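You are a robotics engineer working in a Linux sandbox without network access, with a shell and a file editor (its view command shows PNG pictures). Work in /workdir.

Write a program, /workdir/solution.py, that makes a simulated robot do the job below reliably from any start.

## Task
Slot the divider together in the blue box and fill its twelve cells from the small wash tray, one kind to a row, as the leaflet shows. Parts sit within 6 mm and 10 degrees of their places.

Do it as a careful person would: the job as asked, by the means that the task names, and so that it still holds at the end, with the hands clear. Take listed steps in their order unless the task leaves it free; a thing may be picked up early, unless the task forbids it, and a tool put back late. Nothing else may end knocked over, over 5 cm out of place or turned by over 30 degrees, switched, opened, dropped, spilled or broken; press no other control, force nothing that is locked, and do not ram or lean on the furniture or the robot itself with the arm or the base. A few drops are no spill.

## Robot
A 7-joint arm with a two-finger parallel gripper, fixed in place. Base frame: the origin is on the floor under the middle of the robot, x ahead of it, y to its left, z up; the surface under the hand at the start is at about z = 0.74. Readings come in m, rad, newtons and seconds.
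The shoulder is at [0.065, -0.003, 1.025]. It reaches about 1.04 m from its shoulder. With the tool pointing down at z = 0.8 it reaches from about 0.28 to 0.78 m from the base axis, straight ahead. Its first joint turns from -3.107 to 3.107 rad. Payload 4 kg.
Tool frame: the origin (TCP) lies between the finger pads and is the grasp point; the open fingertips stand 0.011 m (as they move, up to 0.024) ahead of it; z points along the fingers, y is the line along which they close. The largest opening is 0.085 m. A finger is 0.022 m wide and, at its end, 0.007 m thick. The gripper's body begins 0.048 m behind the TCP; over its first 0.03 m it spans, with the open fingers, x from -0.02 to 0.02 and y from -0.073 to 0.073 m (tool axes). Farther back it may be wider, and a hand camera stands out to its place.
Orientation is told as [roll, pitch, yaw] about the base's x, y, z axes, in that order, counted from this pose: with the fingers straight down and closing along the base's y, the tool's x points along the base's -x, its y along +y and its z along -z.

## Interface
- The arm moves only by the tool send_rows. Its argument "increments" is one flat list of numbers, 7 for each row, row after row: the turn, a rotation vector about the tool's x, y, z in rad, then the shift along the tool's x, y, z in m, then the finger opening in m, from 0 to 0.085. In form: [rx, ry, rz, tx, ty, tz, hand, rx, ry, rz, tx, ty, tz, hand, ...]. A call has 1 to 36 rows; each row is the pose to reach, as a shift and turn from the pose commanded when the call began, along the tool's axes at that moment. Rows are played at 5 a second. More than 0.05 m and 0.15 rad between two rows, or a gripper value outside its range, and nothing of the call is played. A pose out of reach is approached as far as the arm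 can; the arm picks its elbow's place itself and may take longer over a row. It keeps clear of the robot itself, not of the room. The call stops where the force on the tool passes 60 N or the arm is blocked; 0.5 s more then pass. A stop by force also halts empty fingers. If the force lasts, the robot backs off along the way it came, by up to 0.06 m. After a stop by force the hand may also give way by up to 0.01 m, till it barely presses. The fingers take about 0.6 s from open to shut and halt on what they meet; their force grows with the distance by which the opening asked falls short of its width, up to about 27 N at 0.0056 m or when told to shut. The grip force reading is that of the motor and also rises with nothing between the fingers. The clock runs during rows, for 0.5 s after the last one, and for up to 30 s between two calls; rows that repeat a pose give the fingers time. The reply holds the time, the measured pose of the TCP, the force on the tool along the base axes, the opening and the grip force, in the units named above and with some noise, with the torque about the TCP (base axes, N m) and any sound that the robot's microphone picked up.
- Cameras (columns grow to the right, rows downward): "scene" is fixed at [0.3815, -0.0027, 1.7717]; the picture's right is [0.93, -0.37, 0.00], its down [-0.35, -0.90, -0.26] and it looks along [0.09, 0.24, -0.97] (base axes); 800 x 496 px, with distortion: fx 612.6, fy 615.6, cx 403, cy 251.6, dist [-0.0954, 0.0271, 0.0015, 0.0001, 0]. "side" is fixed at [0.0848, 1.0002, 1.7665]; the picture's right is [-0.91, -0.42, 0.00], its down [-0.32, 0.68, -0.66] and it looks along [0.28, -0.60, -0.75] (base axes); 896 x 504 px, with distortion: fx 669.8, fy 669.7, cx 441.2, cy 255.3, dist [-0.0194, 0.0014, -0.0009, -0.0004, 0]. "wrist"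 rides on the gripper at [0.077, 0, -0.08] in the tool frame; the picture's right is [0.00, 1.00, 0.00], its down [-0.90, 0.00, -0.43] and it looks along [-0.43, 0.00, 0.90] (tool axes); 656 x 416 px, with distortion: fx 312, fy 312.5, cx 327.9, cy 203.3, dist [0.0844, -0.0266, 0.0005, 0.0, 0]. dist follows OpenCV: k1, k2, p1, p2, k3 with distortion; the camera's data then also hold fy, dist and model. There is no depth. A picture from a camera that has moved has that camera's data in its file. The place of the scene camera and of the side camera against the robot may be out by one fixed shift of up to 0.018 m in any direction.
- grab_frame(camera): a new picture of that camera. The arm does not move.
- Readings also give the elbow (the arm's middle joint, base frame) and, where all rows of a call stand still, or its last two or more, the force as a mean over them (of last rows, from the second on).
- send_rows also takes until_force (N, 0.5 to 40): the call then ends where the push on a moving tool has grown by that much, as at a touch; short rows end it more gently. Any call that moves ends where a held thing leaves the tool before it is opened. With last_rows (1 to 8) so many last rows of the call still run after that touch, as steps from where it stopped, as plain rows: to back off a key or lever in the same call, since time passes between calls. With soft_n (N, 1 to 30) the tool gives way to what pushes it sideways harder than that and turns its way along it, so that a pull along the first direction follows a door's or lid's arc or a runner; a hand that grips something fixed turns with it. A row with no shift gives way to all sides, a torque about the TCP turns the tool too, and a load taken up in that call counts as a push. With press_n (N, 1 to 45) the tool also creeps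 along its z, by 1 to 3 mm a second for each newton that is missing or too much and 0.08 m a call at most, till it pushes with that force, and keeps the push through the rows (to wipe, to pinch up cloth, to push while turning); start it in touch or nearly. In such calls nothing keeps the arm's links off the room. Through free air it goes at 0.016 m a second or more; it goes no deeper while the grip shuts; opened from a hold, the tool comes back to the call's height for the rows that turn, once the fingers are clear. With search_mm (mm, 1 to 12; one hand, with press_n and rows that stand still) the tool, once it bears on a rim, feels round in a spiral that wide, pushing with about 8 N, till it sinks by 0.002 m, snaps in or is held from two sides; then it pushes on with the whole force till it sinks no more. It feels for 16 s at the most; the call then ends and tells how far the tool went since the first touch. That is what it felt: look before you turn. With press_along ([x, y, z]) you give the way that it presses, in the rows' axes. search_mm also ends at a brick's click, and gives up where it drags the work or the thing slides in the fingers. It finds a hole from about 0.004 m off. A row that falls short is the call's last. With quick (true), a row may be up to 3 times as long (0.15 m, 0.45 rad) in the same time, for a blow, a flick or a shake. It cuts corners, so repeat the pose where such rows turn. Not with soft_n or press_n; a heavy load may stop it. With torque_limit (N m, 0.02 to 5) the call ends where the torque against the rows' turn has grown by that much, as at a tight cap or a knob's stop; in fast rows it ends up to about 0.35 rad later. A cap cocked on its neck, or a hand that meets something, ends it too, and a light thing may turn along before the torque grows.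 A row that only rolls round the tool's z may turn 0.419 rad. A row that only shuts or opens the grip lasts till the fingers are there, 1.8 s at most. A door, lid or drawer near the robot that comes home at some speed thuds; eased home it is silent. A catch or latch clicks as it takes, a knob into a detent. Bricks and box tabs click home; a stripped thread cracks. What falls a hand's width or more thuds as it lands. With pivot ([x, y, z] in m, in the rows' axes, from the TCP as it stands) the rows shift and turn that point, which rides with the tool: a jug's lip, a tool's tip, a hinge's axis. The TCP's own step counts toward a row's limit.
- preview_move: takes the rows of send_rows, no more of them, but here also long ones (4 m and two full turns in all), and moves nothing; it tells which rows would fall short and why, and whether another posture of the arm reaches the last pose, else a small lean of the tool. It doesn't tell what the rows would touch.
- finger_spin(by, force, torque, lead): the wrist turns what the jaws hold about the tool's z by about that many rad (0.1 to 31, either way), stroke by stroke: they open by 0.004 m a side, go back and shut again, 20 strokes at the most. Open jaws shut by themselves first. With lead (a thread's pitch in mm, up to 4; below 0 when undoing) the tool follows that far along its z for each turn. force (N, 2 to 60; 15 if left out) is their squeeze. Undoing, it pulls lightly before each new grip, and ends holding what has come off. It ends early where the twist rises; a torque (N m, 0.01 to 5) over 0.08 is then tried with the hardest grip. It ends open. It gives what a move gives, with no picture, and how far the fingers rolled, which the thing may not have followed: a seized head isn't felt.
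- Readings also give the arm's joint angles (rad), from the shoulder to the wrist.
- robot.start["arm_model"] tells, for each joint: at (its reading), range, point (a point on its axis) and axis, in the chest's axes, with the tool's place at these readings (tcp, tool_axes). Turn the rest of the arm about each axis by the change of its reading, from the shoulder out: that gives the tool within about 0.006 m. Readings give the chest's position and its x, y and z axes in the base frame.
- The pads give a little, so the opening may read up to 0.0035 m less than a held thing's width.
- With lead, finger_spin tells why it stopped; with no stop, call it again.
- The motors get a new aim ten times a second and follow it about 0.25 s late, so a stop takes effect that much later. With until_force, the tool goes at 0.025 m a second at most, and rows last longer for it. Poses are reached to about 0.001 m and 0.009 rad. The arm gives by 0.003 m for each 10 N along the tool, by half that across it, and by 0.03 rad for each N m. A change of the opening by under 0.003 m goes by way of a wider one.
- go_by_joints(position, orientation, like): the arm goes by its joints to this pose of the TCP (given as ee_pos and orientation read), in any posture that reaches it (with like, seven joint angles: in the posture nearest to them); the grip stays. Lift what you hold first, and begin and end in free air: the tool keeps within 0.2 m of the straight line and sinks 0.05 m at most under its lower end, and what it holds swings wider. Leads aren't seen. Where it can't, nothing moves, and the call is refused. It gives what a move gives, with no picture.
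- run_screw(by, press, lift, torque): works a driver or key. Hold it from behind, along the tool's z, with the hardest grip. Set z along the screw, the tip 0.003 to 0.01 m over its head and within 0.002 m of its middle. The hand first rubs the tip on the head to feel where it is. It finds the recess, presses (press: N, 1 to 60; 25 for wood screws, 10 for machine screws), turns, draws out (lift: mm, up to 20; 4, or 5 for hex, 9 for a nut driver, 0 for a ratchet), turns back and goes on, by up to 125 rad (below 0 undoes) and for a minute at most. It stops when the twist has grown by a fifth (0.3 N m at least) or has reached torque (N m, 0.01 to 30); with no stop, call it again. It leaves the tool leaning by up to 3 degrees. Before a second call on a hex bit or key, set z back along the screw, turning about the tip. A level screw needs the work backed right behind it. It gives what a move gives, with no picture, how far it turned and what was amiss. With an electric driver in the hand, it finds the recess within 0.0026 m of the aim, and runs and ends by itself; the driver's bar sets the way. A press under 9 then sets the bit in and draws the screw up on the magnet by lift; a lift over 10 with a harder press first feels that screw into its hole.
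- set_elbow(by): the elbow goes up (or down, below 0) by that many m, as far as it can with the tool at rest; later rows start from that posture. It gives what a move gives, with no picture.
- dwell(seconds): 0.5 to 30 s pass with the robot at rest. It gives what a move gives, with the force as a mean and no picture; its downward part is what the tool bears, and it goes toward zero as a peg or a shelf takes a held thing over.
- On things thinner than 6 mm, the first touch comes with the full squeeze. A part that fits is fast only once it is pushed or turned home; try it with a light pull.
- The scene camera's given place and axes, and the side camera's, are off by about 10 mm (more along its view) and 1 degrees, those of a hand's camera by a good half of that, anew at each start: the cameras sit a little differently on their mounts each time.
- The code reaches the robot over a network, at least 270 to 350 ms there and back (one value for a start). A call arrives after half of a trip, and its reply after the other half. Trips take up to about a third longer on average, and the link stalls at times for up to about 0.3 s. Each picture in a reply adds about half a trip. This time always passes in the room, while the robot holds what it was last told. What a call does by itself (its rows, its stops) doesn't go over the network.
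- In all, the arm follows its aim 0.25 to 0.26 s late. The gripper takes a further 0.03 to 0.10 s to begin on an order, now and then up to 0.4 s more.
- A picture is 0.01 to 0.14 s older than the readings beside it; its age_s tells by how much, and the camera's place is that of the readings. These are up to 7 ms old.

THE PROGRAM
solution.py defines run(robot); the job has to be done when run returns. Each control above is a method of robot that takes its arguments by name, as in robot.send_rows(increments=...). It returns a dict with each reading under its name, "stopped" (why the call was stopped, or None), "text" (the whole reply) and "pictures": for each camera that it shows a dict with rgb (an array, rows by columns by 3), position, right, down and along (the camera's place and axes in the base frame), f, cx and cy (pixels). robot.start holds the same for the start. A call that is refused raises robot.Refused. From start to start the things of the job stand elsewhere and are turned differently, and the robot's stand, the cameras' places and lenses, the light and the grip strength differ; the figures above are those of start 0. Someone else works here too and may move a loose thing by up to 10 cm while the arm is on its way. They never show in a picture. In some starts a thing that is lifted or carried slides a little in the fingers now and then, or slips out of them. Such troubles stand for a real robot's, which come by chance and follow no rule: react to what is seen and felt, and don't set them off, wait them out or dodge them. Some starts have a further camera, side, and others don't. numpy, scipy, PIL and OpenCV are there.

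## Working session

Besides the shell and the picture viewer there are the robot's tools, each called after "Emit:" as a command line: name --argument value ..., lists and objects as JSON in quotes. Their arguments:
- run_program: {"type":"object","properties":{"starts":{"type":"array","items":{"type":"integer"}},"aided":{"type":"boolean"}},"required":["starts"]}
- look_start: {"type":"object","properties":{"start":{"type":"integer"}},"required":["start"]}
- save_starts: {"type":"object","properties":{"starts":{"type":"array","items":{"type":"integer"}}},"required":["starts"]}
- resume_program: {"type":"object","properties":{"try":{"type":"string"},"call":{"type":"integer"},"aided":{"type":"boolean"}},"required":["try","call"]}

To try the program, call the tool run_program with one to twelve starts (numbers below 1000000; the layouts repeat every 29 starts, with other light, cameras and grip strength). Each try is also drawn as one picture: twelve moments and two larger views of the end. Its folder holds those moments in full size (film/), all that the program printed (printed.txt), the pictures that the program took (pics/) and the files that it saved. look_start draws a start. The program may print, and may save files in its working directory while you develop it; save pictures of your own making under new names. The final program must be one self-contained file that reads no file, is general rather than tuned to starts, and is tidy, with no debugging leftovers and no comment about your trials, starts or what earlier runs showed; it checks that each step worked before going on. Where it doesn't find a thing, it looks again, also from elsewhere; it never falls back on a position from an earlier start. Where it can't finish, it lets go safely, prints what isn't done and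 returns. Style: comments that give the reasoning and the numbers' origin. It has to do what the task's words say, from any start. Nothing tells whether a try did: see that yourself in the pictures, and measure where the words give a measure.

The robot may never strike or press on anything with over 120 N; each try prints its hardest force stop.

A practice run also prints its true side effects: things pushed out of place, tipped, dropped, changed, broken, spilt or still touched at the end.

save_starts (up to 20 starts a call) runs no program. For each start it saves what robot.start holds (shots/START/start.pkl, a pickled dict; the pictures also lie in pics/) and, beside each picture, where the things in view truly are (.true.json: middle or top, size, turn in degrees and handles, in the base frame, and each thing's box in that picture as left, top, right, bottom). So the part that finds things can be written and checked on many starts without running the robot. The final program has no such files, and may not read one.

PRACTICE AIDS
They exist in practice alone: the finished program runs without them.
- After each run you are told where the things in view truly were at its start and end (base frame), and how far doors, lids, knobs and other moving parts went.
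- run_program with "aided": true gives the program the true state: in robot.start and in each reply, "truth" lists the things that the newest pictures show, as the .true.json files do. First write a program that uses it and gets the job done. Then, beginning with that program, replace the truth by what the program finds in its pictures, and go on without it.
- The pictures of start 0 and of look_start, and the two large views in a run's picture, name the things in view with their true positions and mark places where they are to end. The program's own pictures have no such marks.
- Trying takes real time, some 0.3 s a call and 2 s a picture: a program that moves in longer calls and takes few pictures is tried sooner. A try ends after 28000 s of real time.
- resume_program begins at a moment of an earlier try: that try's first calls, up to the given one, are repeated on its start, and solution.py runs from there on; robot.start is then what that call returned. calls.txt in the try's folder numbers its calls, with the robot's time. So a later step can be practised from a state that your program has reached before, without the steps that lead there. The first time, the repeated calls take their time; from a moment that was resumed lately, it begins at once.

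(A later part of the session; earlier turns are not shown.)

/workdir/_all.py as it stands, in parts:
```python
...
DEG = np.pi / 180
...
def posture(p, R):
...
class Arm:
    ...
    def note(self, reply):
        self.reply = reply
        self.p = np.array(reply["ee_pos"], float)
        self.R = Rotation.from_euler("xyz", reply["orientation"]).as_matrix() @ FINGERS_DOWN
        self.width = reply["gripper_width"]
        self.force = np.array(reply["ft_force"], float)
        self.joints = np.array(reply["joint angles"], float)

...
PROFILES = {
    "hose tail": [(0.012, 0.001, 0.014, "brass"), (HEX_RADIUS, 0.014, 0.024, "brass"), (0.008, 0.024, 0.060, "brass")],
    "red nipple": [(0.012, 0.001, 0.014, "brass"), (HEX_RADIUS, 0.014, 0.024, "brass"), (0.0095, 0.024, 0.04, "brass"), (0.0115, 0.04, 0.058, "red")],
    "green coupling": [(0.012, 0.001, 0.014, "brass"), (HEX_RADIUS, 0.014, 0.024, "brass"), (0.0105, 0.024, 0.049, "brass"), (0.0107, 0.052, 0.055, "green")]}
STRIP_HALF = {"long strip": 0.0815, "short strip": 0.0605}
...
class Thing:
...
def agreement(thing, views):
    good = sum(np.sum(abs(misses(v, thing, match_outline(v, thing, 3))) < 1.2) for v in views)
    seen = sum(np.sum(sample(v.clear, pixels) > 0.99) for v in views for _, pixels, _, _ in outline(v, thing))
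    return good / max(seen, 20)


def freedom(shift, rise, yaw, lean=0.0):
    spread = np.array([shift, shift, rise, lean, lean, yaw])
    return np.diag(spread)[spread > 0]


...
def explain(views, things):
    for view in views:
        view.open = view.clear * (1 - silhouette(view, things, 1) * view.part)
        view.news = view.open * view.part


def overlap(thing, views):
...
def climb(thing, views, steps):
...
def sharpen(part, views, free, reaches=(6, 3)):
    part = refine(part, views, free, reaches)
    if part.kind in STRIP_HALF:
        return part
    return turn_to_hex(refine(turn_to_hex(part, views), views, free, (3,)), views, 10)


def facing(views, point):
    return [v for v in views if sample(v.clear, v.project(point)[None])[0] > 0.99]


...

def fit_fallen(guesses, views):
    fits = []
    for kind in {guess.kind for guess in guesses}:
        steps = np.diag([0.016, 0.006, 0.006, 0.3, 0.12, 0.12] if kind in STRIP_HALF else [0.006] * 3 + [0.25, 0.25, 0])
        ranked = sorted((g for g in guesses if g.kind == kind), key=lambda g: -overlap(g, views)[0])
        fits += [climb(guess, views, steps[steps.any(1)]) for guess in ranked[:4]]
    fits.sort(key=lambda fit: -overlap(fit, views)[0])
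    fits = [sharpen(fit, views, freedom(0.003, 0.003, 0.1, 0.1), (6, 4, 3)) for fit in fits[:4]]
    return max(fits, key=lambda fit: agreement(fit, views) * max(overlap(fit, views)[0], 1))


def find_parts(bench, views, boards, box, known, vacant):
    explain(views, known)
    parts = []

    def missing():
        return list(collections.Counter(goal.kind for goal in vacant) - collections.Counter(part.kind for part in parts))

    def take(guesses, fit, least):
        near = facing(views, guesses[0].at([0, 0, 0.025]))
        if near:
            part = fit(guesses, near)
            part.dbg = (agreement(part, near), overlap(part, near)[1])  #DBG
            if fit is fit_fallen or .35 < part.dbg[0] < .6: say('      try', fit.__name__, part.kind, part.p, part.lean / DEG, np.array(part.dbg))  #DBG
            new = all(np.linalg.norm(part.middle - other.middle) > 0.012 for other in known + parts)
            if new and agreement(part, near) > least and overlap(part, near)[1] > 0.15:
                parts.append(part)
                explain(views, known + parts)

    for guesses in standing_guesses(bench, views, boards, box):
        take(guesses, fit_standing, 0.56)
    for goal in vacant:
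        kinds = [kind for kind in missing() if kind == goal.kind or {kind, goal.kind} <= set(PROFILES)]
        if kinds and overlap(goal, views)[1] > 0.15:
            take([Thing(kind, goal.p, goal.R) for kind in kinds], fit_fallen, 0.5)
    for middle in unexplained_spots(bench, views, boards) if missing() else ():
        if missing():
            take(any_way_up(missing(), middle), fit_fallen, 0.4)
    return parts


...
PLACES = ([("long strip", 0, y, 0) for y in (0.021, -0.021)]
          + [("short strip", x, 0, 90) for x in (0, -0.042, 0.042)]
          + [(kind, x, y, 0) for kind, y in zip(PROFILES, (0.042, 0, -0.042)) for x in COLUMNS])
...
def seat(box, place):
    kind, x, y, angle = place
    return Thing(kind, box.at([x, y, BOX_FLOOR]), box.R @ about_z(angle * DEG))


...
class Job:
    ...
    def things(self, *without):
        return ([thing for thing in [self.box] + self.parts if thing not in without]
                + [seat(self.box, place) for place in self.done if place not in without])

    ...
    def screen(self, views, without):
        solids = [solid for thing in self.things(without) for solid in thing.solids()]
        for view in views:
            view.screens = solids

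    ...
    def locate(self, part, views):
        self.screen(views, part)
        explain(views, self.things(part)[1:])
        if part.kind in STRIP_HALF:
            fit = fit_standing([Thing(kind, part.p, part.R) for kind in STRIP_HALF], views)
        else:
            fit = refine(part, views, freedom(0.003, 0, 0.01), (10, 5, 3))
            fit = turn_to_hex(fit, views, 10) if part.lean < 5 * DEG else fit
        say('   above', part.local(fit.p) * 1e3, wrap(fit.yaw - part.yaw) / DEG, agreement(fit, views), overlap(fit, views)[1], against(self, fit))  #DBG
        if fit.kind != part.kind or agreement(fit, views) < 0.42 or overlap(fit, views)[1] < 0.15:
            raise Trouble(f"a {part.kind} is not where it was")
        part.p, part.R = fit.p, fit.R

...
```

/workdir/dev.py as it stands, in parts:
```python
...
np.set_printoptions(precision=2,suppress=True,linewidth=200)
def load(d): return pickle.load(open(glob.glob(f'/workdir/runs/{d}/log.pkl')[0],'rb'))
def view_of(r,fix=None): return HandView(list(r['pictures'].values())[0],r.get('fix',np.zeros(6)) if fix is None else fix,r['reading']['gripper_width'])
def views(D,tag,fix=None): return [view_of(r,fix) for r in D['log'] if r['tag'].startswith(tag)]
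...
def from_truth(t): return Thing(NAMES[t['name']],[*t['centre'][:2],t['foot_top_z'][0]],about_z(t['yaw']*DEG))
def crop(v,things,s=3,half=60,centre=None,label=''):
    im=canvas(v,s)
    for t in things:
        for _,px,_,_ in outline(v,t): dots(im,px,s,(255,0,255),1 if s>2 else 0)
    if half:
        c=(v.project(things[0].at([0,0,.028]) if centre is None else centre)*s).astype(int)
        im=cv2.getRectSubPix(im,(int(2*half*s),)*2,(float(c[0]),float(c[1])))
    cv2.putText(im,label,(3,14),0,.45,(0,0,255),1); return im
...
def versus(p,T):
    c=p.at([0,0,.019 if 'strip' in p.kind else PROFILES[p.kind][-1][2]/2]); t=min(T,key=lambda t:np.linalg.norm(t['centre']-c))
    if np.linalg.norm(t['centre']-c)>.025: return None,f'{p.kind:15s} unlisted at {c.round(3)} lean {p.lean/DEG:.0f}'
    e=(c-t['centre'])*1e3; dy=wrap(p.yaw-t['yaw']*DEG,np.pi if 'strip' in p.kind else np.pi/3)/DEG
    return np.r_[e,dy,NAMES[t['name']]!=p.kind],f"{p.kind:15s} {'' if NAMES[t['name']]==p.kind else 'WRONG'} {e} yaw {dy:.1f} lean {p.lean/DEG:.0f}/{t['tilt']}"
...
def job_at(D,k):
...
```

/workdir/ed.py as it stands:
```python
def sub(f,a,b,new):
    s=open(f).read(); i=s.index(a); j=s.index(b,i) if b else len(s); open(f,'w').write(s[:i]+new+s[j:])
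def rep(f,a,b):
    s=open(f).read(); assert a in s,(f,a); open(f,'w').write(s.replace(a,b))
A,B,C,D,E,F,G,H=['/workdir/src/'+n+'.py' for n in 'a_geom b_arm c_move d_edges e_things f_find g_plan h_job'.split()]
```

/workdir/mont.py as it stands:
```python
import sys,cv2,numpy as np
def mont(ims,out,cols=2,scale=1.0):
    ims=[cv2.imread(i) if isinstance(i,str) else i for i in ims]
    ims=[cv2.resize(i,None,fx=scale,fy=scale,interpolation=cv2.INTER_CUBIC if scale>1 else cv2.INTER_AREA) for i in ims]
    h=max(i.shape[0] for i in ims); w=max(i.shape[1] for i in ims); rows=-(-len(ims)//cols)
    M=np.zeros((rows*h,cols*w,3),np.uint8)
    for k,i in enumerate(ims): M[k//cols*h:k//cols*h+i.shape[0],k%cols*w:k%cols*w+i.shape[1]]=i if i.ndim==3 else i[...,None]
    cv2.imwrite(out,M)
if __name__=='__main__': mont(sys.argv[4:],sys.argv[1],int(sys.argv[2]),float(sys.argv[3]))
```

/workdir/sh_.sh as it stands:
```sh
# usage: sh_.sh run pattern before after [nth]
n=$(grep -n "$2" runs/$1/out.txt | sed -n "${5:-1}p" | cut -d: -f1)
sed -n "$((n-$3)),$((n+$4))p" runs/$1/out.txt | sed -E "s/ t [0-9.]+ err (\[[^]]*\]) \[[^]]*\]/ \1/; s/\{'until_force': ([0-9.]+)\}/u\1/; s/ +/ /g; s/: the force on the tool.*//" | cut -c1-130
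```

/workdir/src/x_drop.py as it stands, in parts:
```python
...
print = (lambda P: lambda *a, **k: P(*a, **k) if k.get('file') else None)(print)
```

```bash
cd /workdir && sh sh_.sh 024_start9 "does not go in" 105 0 | grep -v "play\|pic" | head -24; sh sh_.sh 024_start9 "no good view" 6 0; echo; sh sh_.sh 024_start27 "met something" 10 12 | grep -v pic
```

```text
 box [-0.03 -0.56 0. ] 0.281 0.985 T[-0.1 0.3 0. ] -0.3 tilt 0
 seated? ('hose tail', -0.063, 0.042, 0) [0.48 2.28 0. ] 0.34 0.909 T[-0.6 0.1 0. ] -1.0 tilt 0
== hose tail [ 0.68 -0.24 0.74] 0
 plan pitch 12 0.036 via None
 above [ 0.33 -0.13 0. ] -0.067 0.829 0.787 T[0.8 0.7 0. ] 0.2 tilt 0
 hold [0. 0. 0.] 0.486 T[ 0.5 -0.2 0.5] 0.4 tilt 0 T[ 0.5 -0.2 0.5] 0.4 tilt 0
 box [ 0.38 -0.12 0. ] -0.022 0.988 T[0.3 0.2 0. ] -0.3 tilt 0
 lean [ 1.42 -0.61 60.1 ] [-0.19 -0.68 3.18] [-0.06 0.02 0.03]
 BLOCKED [-0.33 0.94 -0. ]
 hold [0. 0. 0.] 0.458 T[0.2 0.3 1. ] -0.1 tilt 1 T[0.2 0.3 1. ] -0.1 tilt 1
 box [ 0.19 -0.17 0. ] -0.034 0.983 T[0.5 0. 0. ] -0.4 tilt 0
 lean [-0.1 0.28 60. ] [-0.03 0.18 3.3 ] [-0. -0.05 0.02]
 BLOCKED [-0.67 -0.74 -0. ]
 hold [0. 0. 0.] 0.486 T[0.2 0.6 1.2] 0.4 tilt 1 T[0.2 0.6 1.2] 0.4 tilt 1
 box [-0.16 0.04 0. ] -0.0 0.979 T[0.3 0.1 0. ] -0.4 tilt 0
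 lean [ 0.47 -0.77 60.1 ] [ 0.11 -0.1 3.55] [ 0.03 -0.05 0.01]
 BLOCKED [ 0.28 -0.96 -0. ]
 hold [0. 0. 0.] 0.514 T[1.3 0.3 0.7] 0.5 tilt 1 T[1.3 0.3 0.7] 0.5 tilt 1
 box [ 0.48 -0.03 0. ] -0.002 0.975 T[0.8 0.1 0. ] -0.4 tilt 0
 lean [ 0.12 1.32 60.1 ] [-0.22 -0.05 1. ] [-0.04 0. 0.03]
 lean [-0.1 1.31 59.9 ] [0.03 0.47 4.25] [-0.03 -0.1 0.03]
 BLOCKED [-0.85 -0.53 -0. ]
 hold [0. 0. 0.] 0.542 T[0.2 0.6 0.6] 0.6 tilt 1 T[0.2 0.6 0.6] 0.6 tilt 1
 box [-0.44 0.2 0. ] 0.022 0.983 T[0.4 0.3 0. ] -0.4 tilt 0
SURVEY done 8 parts {'red nipple': 4, 'green coupling': 4, 'hose tail': 1} [('hose tail', 100)]
== hose tail [ 0.62 -0.33 0.76] 100
 no look: no place to look from
 no look: no place to look from
 play 16 [ 0.05 -1.34 -0.7 ] z 0.879 F [-0.7 -0.1 0.2] w 0.01 
 pic 116 inspect
TROUBLE no good view of a hose tail

 inspect [0.5 0.42 0.75] 17.583 0.579 0.244 T[0.2 0.9 0.1] -1.9 tilt 17
 plan pitch -12 0.036 via None
 play 17 [0.81 0.19 1.02] z 0.892 F [-0.5 0.5 0.3] w 0.036 
 above [-0.63 -0.18 0.08] 0.361 0.791 0.388 T[-0.3 1.1 0.1] -1.5 tilt 17
 play 3 [ 1.72 -0.53 1.27] z 0.857 F [-0.4 -1.1 0.3] w 0.036 
 play 8 u4.0 [0.26 0.68 6.03] z 0.822 F [ 0. -0.2 1.3] w 0.036 stopped in row 8
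 play 2 u4.0 [0.46 0.68 6.03] z 0.822 F [-0.4 -1.2 1.1] w 0.036 stopped in row 2
 play 7 u12 [ 0.32 -0.63 1.47] z 0.857 F [-0.5 1.3 0.4] w 0.036 
TROUBLE the fingers met something beside a hose tail
 play 4 [ 0.12 -0.53 1.37] z 0.857 F [ 0.6 0.5 -0.8] w 0.036 
 play 2 [-1.78 -0.33 0.57] z 0.871 F [-0.6 0.2 -0.5] w 0.036 
 play 4 [-1.78 -0.33 0.67] z 0.871 F [-0.4 -0.4 0.3] w 0.01 
 play 12 [-1.63 0.55 3.23] z 1.058 F [-0.6 0.3 0.7] w 0.01 
 play 16 [-0.23 2.01 1.53] z 1.056 F [1.4 0.3 0.4] w 0.01 
 play 8 [1.83 1.09 0.03] z 1.055 F [ 0.2 -0.8 -1. ] w 0.01 
 play 11 [-0.58 1.51 2.13] z 1.057 F [-0.2 0.3 -0.2] w 0.01 
 play 13 [-0.66 0.28 0.03] z 1.055 F [ 0.6 -0.1 0.4] w 0.01 
```

```bash
cd /workdir && sh sh_.sh 024_start27 "fell short" 4 3; for r in 9 27 28; do grep -E "pic .* (survey|box|done)|SURVEY|try " runs/024_start$r/out.txt | awk '/pic/{last=$2;next} {print last, $0}' | cut -c1-125 | sed 's/ \+/ /g' | head -16; done; cat > t57.py <<'EOF'
from dev import *
def show(run,k,ks):
    D=load(run); j=job_at(D,k)
    return [crop(view_of(D['log'][i],j.fix),j.parts,1,0,label=str(i)) for i in ks]
if __name__=='__main__':
    mont(show(sys.argv[1],int(sys.argv[2]),map(int,sys.argv[3:])),'/tmp/m.png',3,.9)
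EOF
```

```text
 pic 180 survey
 play 6 [-0.93 0.33 0.83] z 1.056 F [ 0.1 -0.1 -0.6] w 0.01 
 pic 181 survey
 play 16 [114.84 -91.49 53.4 ] z 0.991 F [-0.8 0.3 -0.5] w 0.01 
TROUBLE the arm fell short of a pose
 play 4 [0.1 0.1 0.4] z 0.991 F [-0.3 -0.5 0.9] w 0.01 
RESULT 8
cpu 113.592
25 SURVEY done 0 parts {'hose tail': 4, 'green coupling': 4, 'red nipple': 4, 'long strip': 2, 'short strip': 3} []
67 try fit_fallen hose tail [0.53 0.18 0.75] 22.632 [0.4 0.25]
67 try fit_fallen hose tail [0.53 0.18 0.76] 15.891 [0.33 0.37]
67 SURVEY done 6 parts {'green coupling': 4, 'red nipple': 4, 'hose tail': 2} []
93 try fit_fallen hose tail [0.53 0.17 0.75] 0.367 [0.85 0.45]
93 SURVEY done 7 parts {'red nipple': 4, 'green coupling': 4, 'hose tail': 2} []
115 try fit_fallen hose tail [ 0.62 -0.33 0.76] 99.943 [0.84 0.84]
115 SURVEY done 8 parts {'red nipple': 4, 'green coupling': 4, 'hose tail': 1} [('hose tail', 100)]
129 try fit_fallen hose tail [ 0.62 -0.33 0.76] 99.988 [0.85 0.85]
129 SURVEY done 8 parts {'red nipple': 4, 'green coupling': 4, 'hose tail': 1} [('hose tail', 100)]
143 try fit_fallen hose tail [ 0.62 -0.33 0.76] 100.693 [0.86 0.84]
143 SURVEY done 8 parts {'green coupling': 4, 'red nipple': 4, 'hose tail': 1} [('hose tail', 101)]
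12 SURVEY done 0 parts {'red nipple': 4, 'green coupling': 4, 'hose tail': 4, 'long strip': 2, 'short strip': 3} []
29 try fit_standing long strip [0.31 0.58 0.75] 0.0 [0.55 1.14]
29 try fit_standing long strip [0.07 0.98 0.75] 0.0 [0.56 0.08]
29 try fit_fallen long strip [0.34 0.55 0.77] 91.556 [0.6 1.19]
29 try fit_fallen long strip [0.31 0.58 0.75] 1.083 [0.54 1. ]
29 try fit_fallen green coupling [0.78 0.33 0.77] 158.779 [ 0.47 -0.01]
29 try fit_fallen green coupling [0.38 0.49 0.77] 82.746 [0.13 0.12]
29 try fit_fallen green coupling [0.28 0.57 0.79] 156.119 [0.19 0.1 ]
29 try fit_fallen green coupling [0.39 0.49 0.78] 130.633 [0.24 0.08]
29 SURVEY done 0 parts {'red nipple': 4, 'hose tail': 4, 'green coupling': 3, 'short strip': 3, 'long strip': 2} [('long stri
73 try fit_standing long strip [0.11 0.95 0.75] 0.0 [ 0.36 -0.17]
73 try fit_fallen hose tail [0.47 0.44 0.75] 0.063 [0.67 0.22]
73 SURVEY done 5 parts {'red nipple': 4, 'green coupling': 4, 'hose tail': 4} []
93 try fit_fallen green coupling [0.79 0.33 0.74] 1.251 [0.77 0.14]
93 try fit_fallen hose tail [0.43 0.49 0.79] 0.235 [0.8 0.59]
93 try fit_fallen green coupling [0.46 0.53 0.83] 152.786 [ 0.25 -0.31]
12 SURVEY done 0 parts {'red nipple': 4, 'green coupling': 4, 'hose tail': 4, 'long strip': 2, 'short strip': 3} []
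56 try fit_fallen hose tail [0.65 0.34 0.73] 9.894 [0.27 0.56]
56 try fit_fallen hose tail [0.65 0.33 0.77] 171.518 [0.37 0.63]
56 try fit_fallen hose tail [0.45 0.55 0.83] 164.724 [ 0.34 -0.26]
56 SURVEY done 8 parts {'green coupling': 4, 'red nipple': 4} []
71 try fit_fallen hose tail [0.65 0.35 0.76] 91.835 [0.71 0.64]
71 SURVEY done 8 parts {'green coupling': 4, 'red nipple': 4, 'hose tail': 1} [('hose tail', 92)]
103 try fit_fallen red nipple [0.5 0.05 0.76] 96.525 [0.91 0.59]
103 SURVEY done 10 parts {'green coupling': 4, 'red nipple': 3} [('red nipple', 97)]
143 SURVEY done 16 parts {'green coupling': 1} []
```

```bash
cd /workdir && cat > t58.py <<'EOF'
from t57 import *
D=load('024_start27'); r=D['log'][181]; a=Arm.__new__(Arm); a.note(r['reading']); print(a.joints,posture(a.p,a.R)[0])
ims=show('024_start9',68,(65,66,67))+show('024_start27',30,(24,25,26))
mont(ims,'/tmp/m.png',3,.9)
print([t for t in load('024_start9')['log'][66]['reading']['truth'] if 'hose' in t['name'] and abs(t['centre'][0]-.53)<.02])
EOF
python t58.py; grep -B1 -A0 "fell short" runs/024_start27/out.txt
```

```text
[ 3.05 -0.69  2.72  0.97 -0.06  1.21  0.85] [ 0.14  0.67  0.    0.96 -0.36  1.24  0.97]
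[{'name': 'brass hose tail', 'centre': [0.528, 0.174, 0.776], 'size': [0.03, 0.035, 0.06], 'yaw': 13.0, 'tilt': 0, 'foot_top_z': [0.746, 0.806]}]
   play 16  t 1298.2 err [114.84 -91.49  53.4 ] [ -23.69 -206.6   659.5 ] z 0.991 F [-0.8  0.3 -0.5] w 0.01 
TROUBLE the arm fell short of a pose
```

View /tmp/m.png

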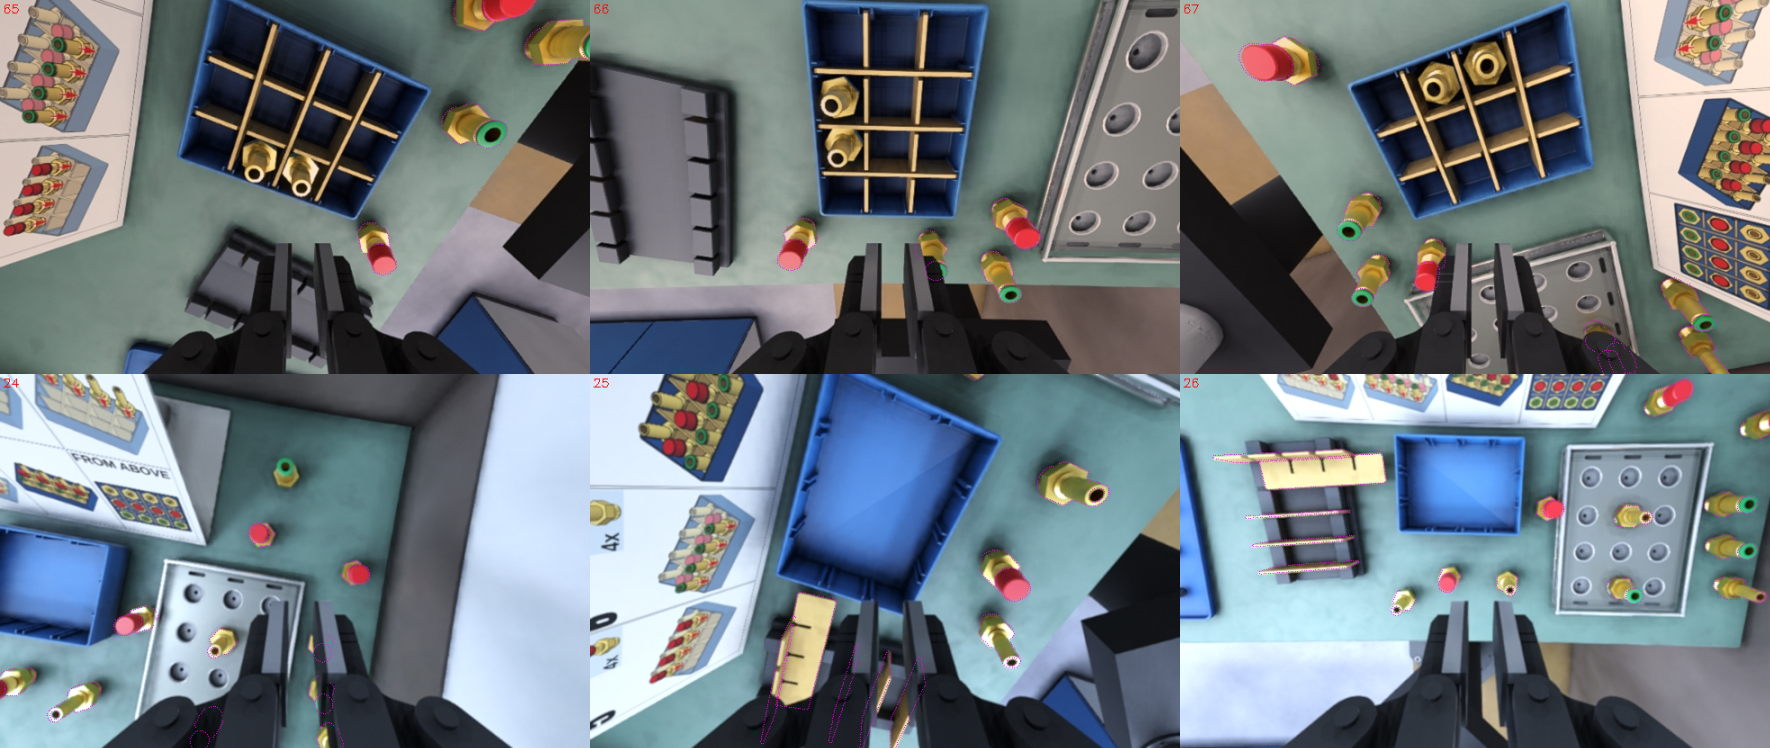

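```bash
cd /workdir && cat > reg.py <<'EOF'
from dev import *
import dev,re,os,multiprocessing as mp
dev.say=lambda *a:None
def collect():
    for d in sorted(glob.glob('runs/0[1-9]*')):
        if d[5:8]<'014' or not os.path.exists(d+'/out.txt'): continue
        ks=[];last=None;prev=None
        for l in open(d+'/out.txt'):
            if l.startswith('   pic'): last=int(l.split()[1])
            if l.startswith('SURVEY'): ks.append(last)
        ks=[k for k in ks if not os.path.exists(f'reg/{d[5:]}_{k}.pkl')]
        if not ks or glob.glob(f'reg/{d[5:]}_*.pkl'): continue
        D=pickle.load(open(d+'/log.pkl','rb'))
        for k in ks:
            i=k-3
            while i>=0 and D['log'][i]['tag']=='survey' and k-i<13: i-=1
            L=D['log'][i+1:k+1]; T={}
            for r in L[1:]+D['log'][k+1:k+2]:
                for t in r['reading'].get('truth',[]): T[t['name'],tuple(np.round(np.array(t['centre'])/.004))]=t
            key=sorted((t['name'],t['tilt']//20,round(t['centre'][0],1)) for t in T.values())
            if T and k+1<len(D['log']) and key!=prev: pickle.dump((L,D['log'][k+1]|{'pictures':0},list(T.values())),open(f'reg/{d[5:]}_{k}.pkl','wb'))
            prev=key
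def case(f):
    L,n,T=pickle.load(open(f,'rb')); j=Job.__new__(Job)
    j.bench,j.box,j.boards,j.done,j.parts=Thing(*n['bench']),Thing(*n['box']),[Thing(*b) for b in n['boards']],set(L[-1]['done'])&set(n['done']),[]
    V=[view_of(r,n['fix']) for r in L]; j.screen(V,None); return j,V,T
def one(f):
    j,V,T=case(f); t=time.process_time()
    P=find_parts(j.bench,V,j.boards,j.box,j.things()[1:],[seat(j.box,p) for p in PLACES if p not in j.done]); notes=[]
    for p in P:
        e,s=versus(p,[t for t in T if 'box' not in t['name']])
        if e is None:
            if p.kind!='green coupling': notes.append(s)
        else:
            tl=float(s.split('/')[-1]); l=p.lean/DEG; dl=min(abs(l-tl),abs(180-l-tl))
            if np.linalg.norm(e[:3])>6 or e[4] or dl>12: notes.append(s)
    n=len(P)+len(j.done)
    return f[4:-4],n,round(time.process_time()-t),notes,min([p.dbg[0] for p in P]+[1]),min([p.dbg[1] for p in P]+[1])
if __name__=='__main__':
    os.makedirs('reg',exist_ok=True); collect()
    F=sorted(sum((glob.glob(f'reg/{a}*.pkl') for a in sys.argv[1:] or ['']),[]))
    R=mp.Pool(2).map(one,F,1)
    for r in R:
        if r[1]!=17 or r[3]: print(re.sub(' +',' ',' '.join(map(str,r[:4]))))
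    print(len(R),'cases; mean cpu',np.mean([r[2] for r in R]),'least',np.sort([r[4] for r in R])[:6],np.sort([r[5] for r in R])[:6])
EOF
export OMP_NUM_THREADS=1; time python reg.py; df -h /workdir | tail -1
```

```text
014_start1_39 17 8 ['short strip [ 2.23 3.2 -11.38] yaw 0.4 lean 89/90', 'short strip [ -8.9 -2.9 -13.73] yaw 0.4 lean 30/90']
015_start12_12 17 9 ['hose tail WRONG [ 0.57 0.31 -4. ] yaw 0.6 lean 0/0']
015_start13_73 11 7 ['green coupling [-0.49 4.28 5.5 ] yaw -1.6 lean 0/0', 'short strip unlisted at [0.32 0.54 0.74] lean 7']
015_start13_90 16 6 []
015_start1_72 16 3 []
016_start16_62 10 7 ['green coupling [-0.34 5.18 5.5 ] yaw 1.0 lean 0/0', 'short strip [-6.05 0.17 -7.95] yaw 0.5 lean 94/90']
016_start9_130 13 12 ['hose tail [ 3.82 -7.32 -4.4 ] yaw 1.0 lean 0/0']
016_start9_51 13 7 ['hose tail [ 4.09 -8.63 -4.55] yaw -0.2 lean 0/0', 'short strip unlisted at [0.36 0.41 0.71] lean 16', 'short strip unlisted at [0.43 0.38 0.75] lean 72']
016_start9_75 13 8 ['hose tail [ 4.18 -8.33 -5.06] yaw 2.0 lean 0/0', 'short strip [ 7.99 -8.26 7.46] yaw 3.5 lean 114/90', 'short strip unlisted at [0.4 0.39 0.74] lean 4']
022_start16_62 11 8 ['green coupling [-0.32 5.23 5.5 ] yaw 4.6 lean 0/0', 'red nipple unlisted at [0.76 0.33 0.77] lean 0', 'short strip unlisted at [0.26 0.59 0.74] lean 32']
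022_start20_68 17 8 ['short strip [ 18.05 -15.33 5.9 ] yaw -2.1 lean 6/0']
023_start21_89 14 6 ['green coupling [ 5.64 -5.26 -6.5 ] yaw 0.3 lean 0/0']
023_start25_83 14 6 []
024_start21_126 14 9 []
024_start21_172 15 5 ['green coupling [ 6.81 -5.07 -6.5 ] yaw 1.1 lean 0/0']
024_start21_37 7 8 ['green coupling [ 5.93 -5.51 -6.5 ] yaw -6.0 lean 0/0']
024_start21_69 11 8 ['green coupling [ 6.24 -5.29 -6.5 ] yaw -3.1 lean 0/0']
024_start27_132 10 7 ['hose tail unlisted at [0.31 0.17 0.75] lean 146']
024_start27_154 16 16 []
024_start27_29 9 8 ['long strip WRONG [-17.61 12.84 0. ] yaw -0.3 lean 0/0', 'long strip WRONG [-16.9 13.29 0. ] yaw -0.6 lean 0/0', 'short strip unlisted at [0.35 0.52 0.79] lean 85', 'short strip unlisted at [0.35 0.52 0.81] lean 62', 'short strip unlisted at [0.29 0.17 0.77] lean 116']
024_start27_73 11 5 ['long strip unlisted at [0.89 0.31 0.77] lean 0']
024_start28_56 16 12 []
024_start9_115 13 4 []
024_start9_67 13 9 ['hose tail [ 1.24 -2.3 1.93] yaw 1.2 lean 19/0']
88 cases; mean cpu 7.5227272727272725 least [0.4  0.41 0.45 0.47 0.49 0.51] [0.18 0.23 0.23 0.27 0.29 0.36]
/dev/vda        252G  9.1G   73G  12% /
real	5m53.969s
user	11m3.964s
sys	0m11.494s
```

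```bash
cd /workdir && python - <<'EOF'
from ed import *
rep('reg.py','''            i=k-3
            while i>=0 and D['log'][i]['tag']=='survey' and k-i<13: i-=1
            L=D['log'][i+1:k+1]; T={}''','''            e=max(i for i in range(k) if D['log'][i]['tag']=='survey'); i=e
            while i>=0 and D['log'][i]['tag']=='survey' and e-i<10: i-=1
            L=D['log'][i+1:e+1]+D['log'][k-2:k+1]; T={}''')
sub(F,'def fit_fallen','def find_parts','''def fit_fallen(guesses, views):
    fits = []
    for kind in dict.fromkeys(guess.kind for guess in guesses):
        steps = np.diag([0.016, 0.006, 0.006, 0.3, 0.12, 0.12] if kind in STRIP_HALF else [0.006] * 3 + [0.25, 0.25, 0])
        best = {}
        for guess in sorted((guess for guess in guesses if guess.kind == kind), key=lambda g: overlap(g, views)[0]):
            best[round(guess.lean, 1)] = guess
        fits += [climb(guess, views, steps[steps.any(1)]) for guess in best.values()]
    fits.sort(key=lambda fit: -overlap(fit, views)[0])
    return best_fit(fits[:5], views)


def best_fit(guesses, views):
    fits = [sharpen(guess, views, freedom(0.003, 0.003, 0.1, 0.1), (8, 6, 4, 3)) for guess in guesses]
    return max(fits, key=lambda fit: agreement(fit, views) * max(overlap(fit, views)[0], 1) ** 0.5)


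''')
rep(F,'''            if new and agreement(part, near) > least and overlap(part, near)[1] > 0.15:''','''            if new and is_there(part, near, least):''')
rep(F,'def find_parts','''def is_there(part, views, least):
    score = agreement(part, views)
    return score > least and overlap(part, views)[1] > (0.15 if score < 0.68 else 0.0)


def find_parts''')
sub(F,'    for goal in vacant:\n        kinds','    for middle in unexplained','''    for goal in vacant:
        kinds = [kind for kind in missing() if kind == goal.kind or {kind, goal.kind} <= set(PROFILES)]
        if kinds and overlap(goal, views)[1] > 0:
            take([Thing(kind, goal.p, goal.R) for kind in kinds], best_fit, 0.6)
''')
rep(F,'if fit is fit_fallen or','if fit is not fit_standing or')
rep(H,'if fit.kind != part.kind or agreement(fit, views) < 0.42 or overlap(fit, views)[1] < 0.15:','if fit.kind != part.kind or not is_there(fit, views, 0.42):')
EOF
rm -r reg; export OMP_NUM_THREADS=1; time python reg.py
```

```text
015_start12_12 17 10 ['hose tail WRONG [ 0.57 0.31 -4. ] yaw 0.6 lean 0/0']
015_start13_73 16 8 []
015_start13_90 16 7 []
016_start9_75 16 11 []
022_start18_95 17 9 ['short strip [ 4.84 1.94 12.83] yaw 0.1 lean 87/90']
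022_start20_68 17 8 ['short strip [ 17.81 -15.13 5.92] yaw -2.1 lean 6/0']
88 cases; mean cpu 7.988636363636363 least [0.43 0.51 0.51 0.52 0.55 0.57] [0.06 0.18 0.2  0.22 0.23 0.24]
real	6m5.505s
user	11m46.065s
sys	0m10.711s
```

```bash
cd /workdir && python sumup.py 015_start12; cat > t59.py <<'EOF'
from reg import *
j,V,T=case('reg/015_start12_12.pkl')
P=find_parts(j.bench,V,j.boards,j.box,j.things()[1:],[seat(j.box,p) for p in PLACES if p not in j.done])
print(collections.Counter(p.kind for p in P))
for p in P:
    e,s=versus(p,T)
    if 'WRONG' in s:
        t=min(T,key=lambda t:np.linalg.norm(t['centre']-p.middle)); print(t,p.dbg); explain(V,[]); W=facing(V,p.middle)
        for k in PROFILES:
            q=Thing(k,from_truth(t).p,p.R); print(k,agreement(q,W),overlap(q,W))
        mont([crop(v,[p],4,35) for v in W],'/tmp/m.png',5,1)
EOF
python t59.py
```

```text
015_start12 S 0 {s3, l2} [] | !the fingers missed a red nipple | S 9 {r4} [] | H:red[ 0.9 -0.9  0.5][ 1.2 -0.6 -4.6]t0 | !a part does not sit as it should | S 15 {g2} [] | FINAL 15 worst mm/yaw/tilt [2.23 2.   0.  ]
Counter({'hose tail': 5, 'red nipple': 4, 'green coupling': 3, 'short strip': 3, 'long strip': 2})
{'name': 'green collared coupling', 'centre': [0.697, 0.154, 0.774], 'size': [0.03, 0.035, 0.056], 'yaw': -176.0, 'tilt': 0, 'foot_top_z': [0.746, 0.802]} (np.float64(0.6219512195121951), np.float64(0.5667710134255898))
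hose tail 0.6257309941520468 (np.float64(3511.833249916755), np.float64(0.598298795872825))
red nipple 0.31693989071038253 (np.float64(1232.668403664717), np.float64(0.19038728951760786))
green coupling 0.8171428571428572 (np.float64(3792.950444000285), np.float64(0.6210179100152106))
```

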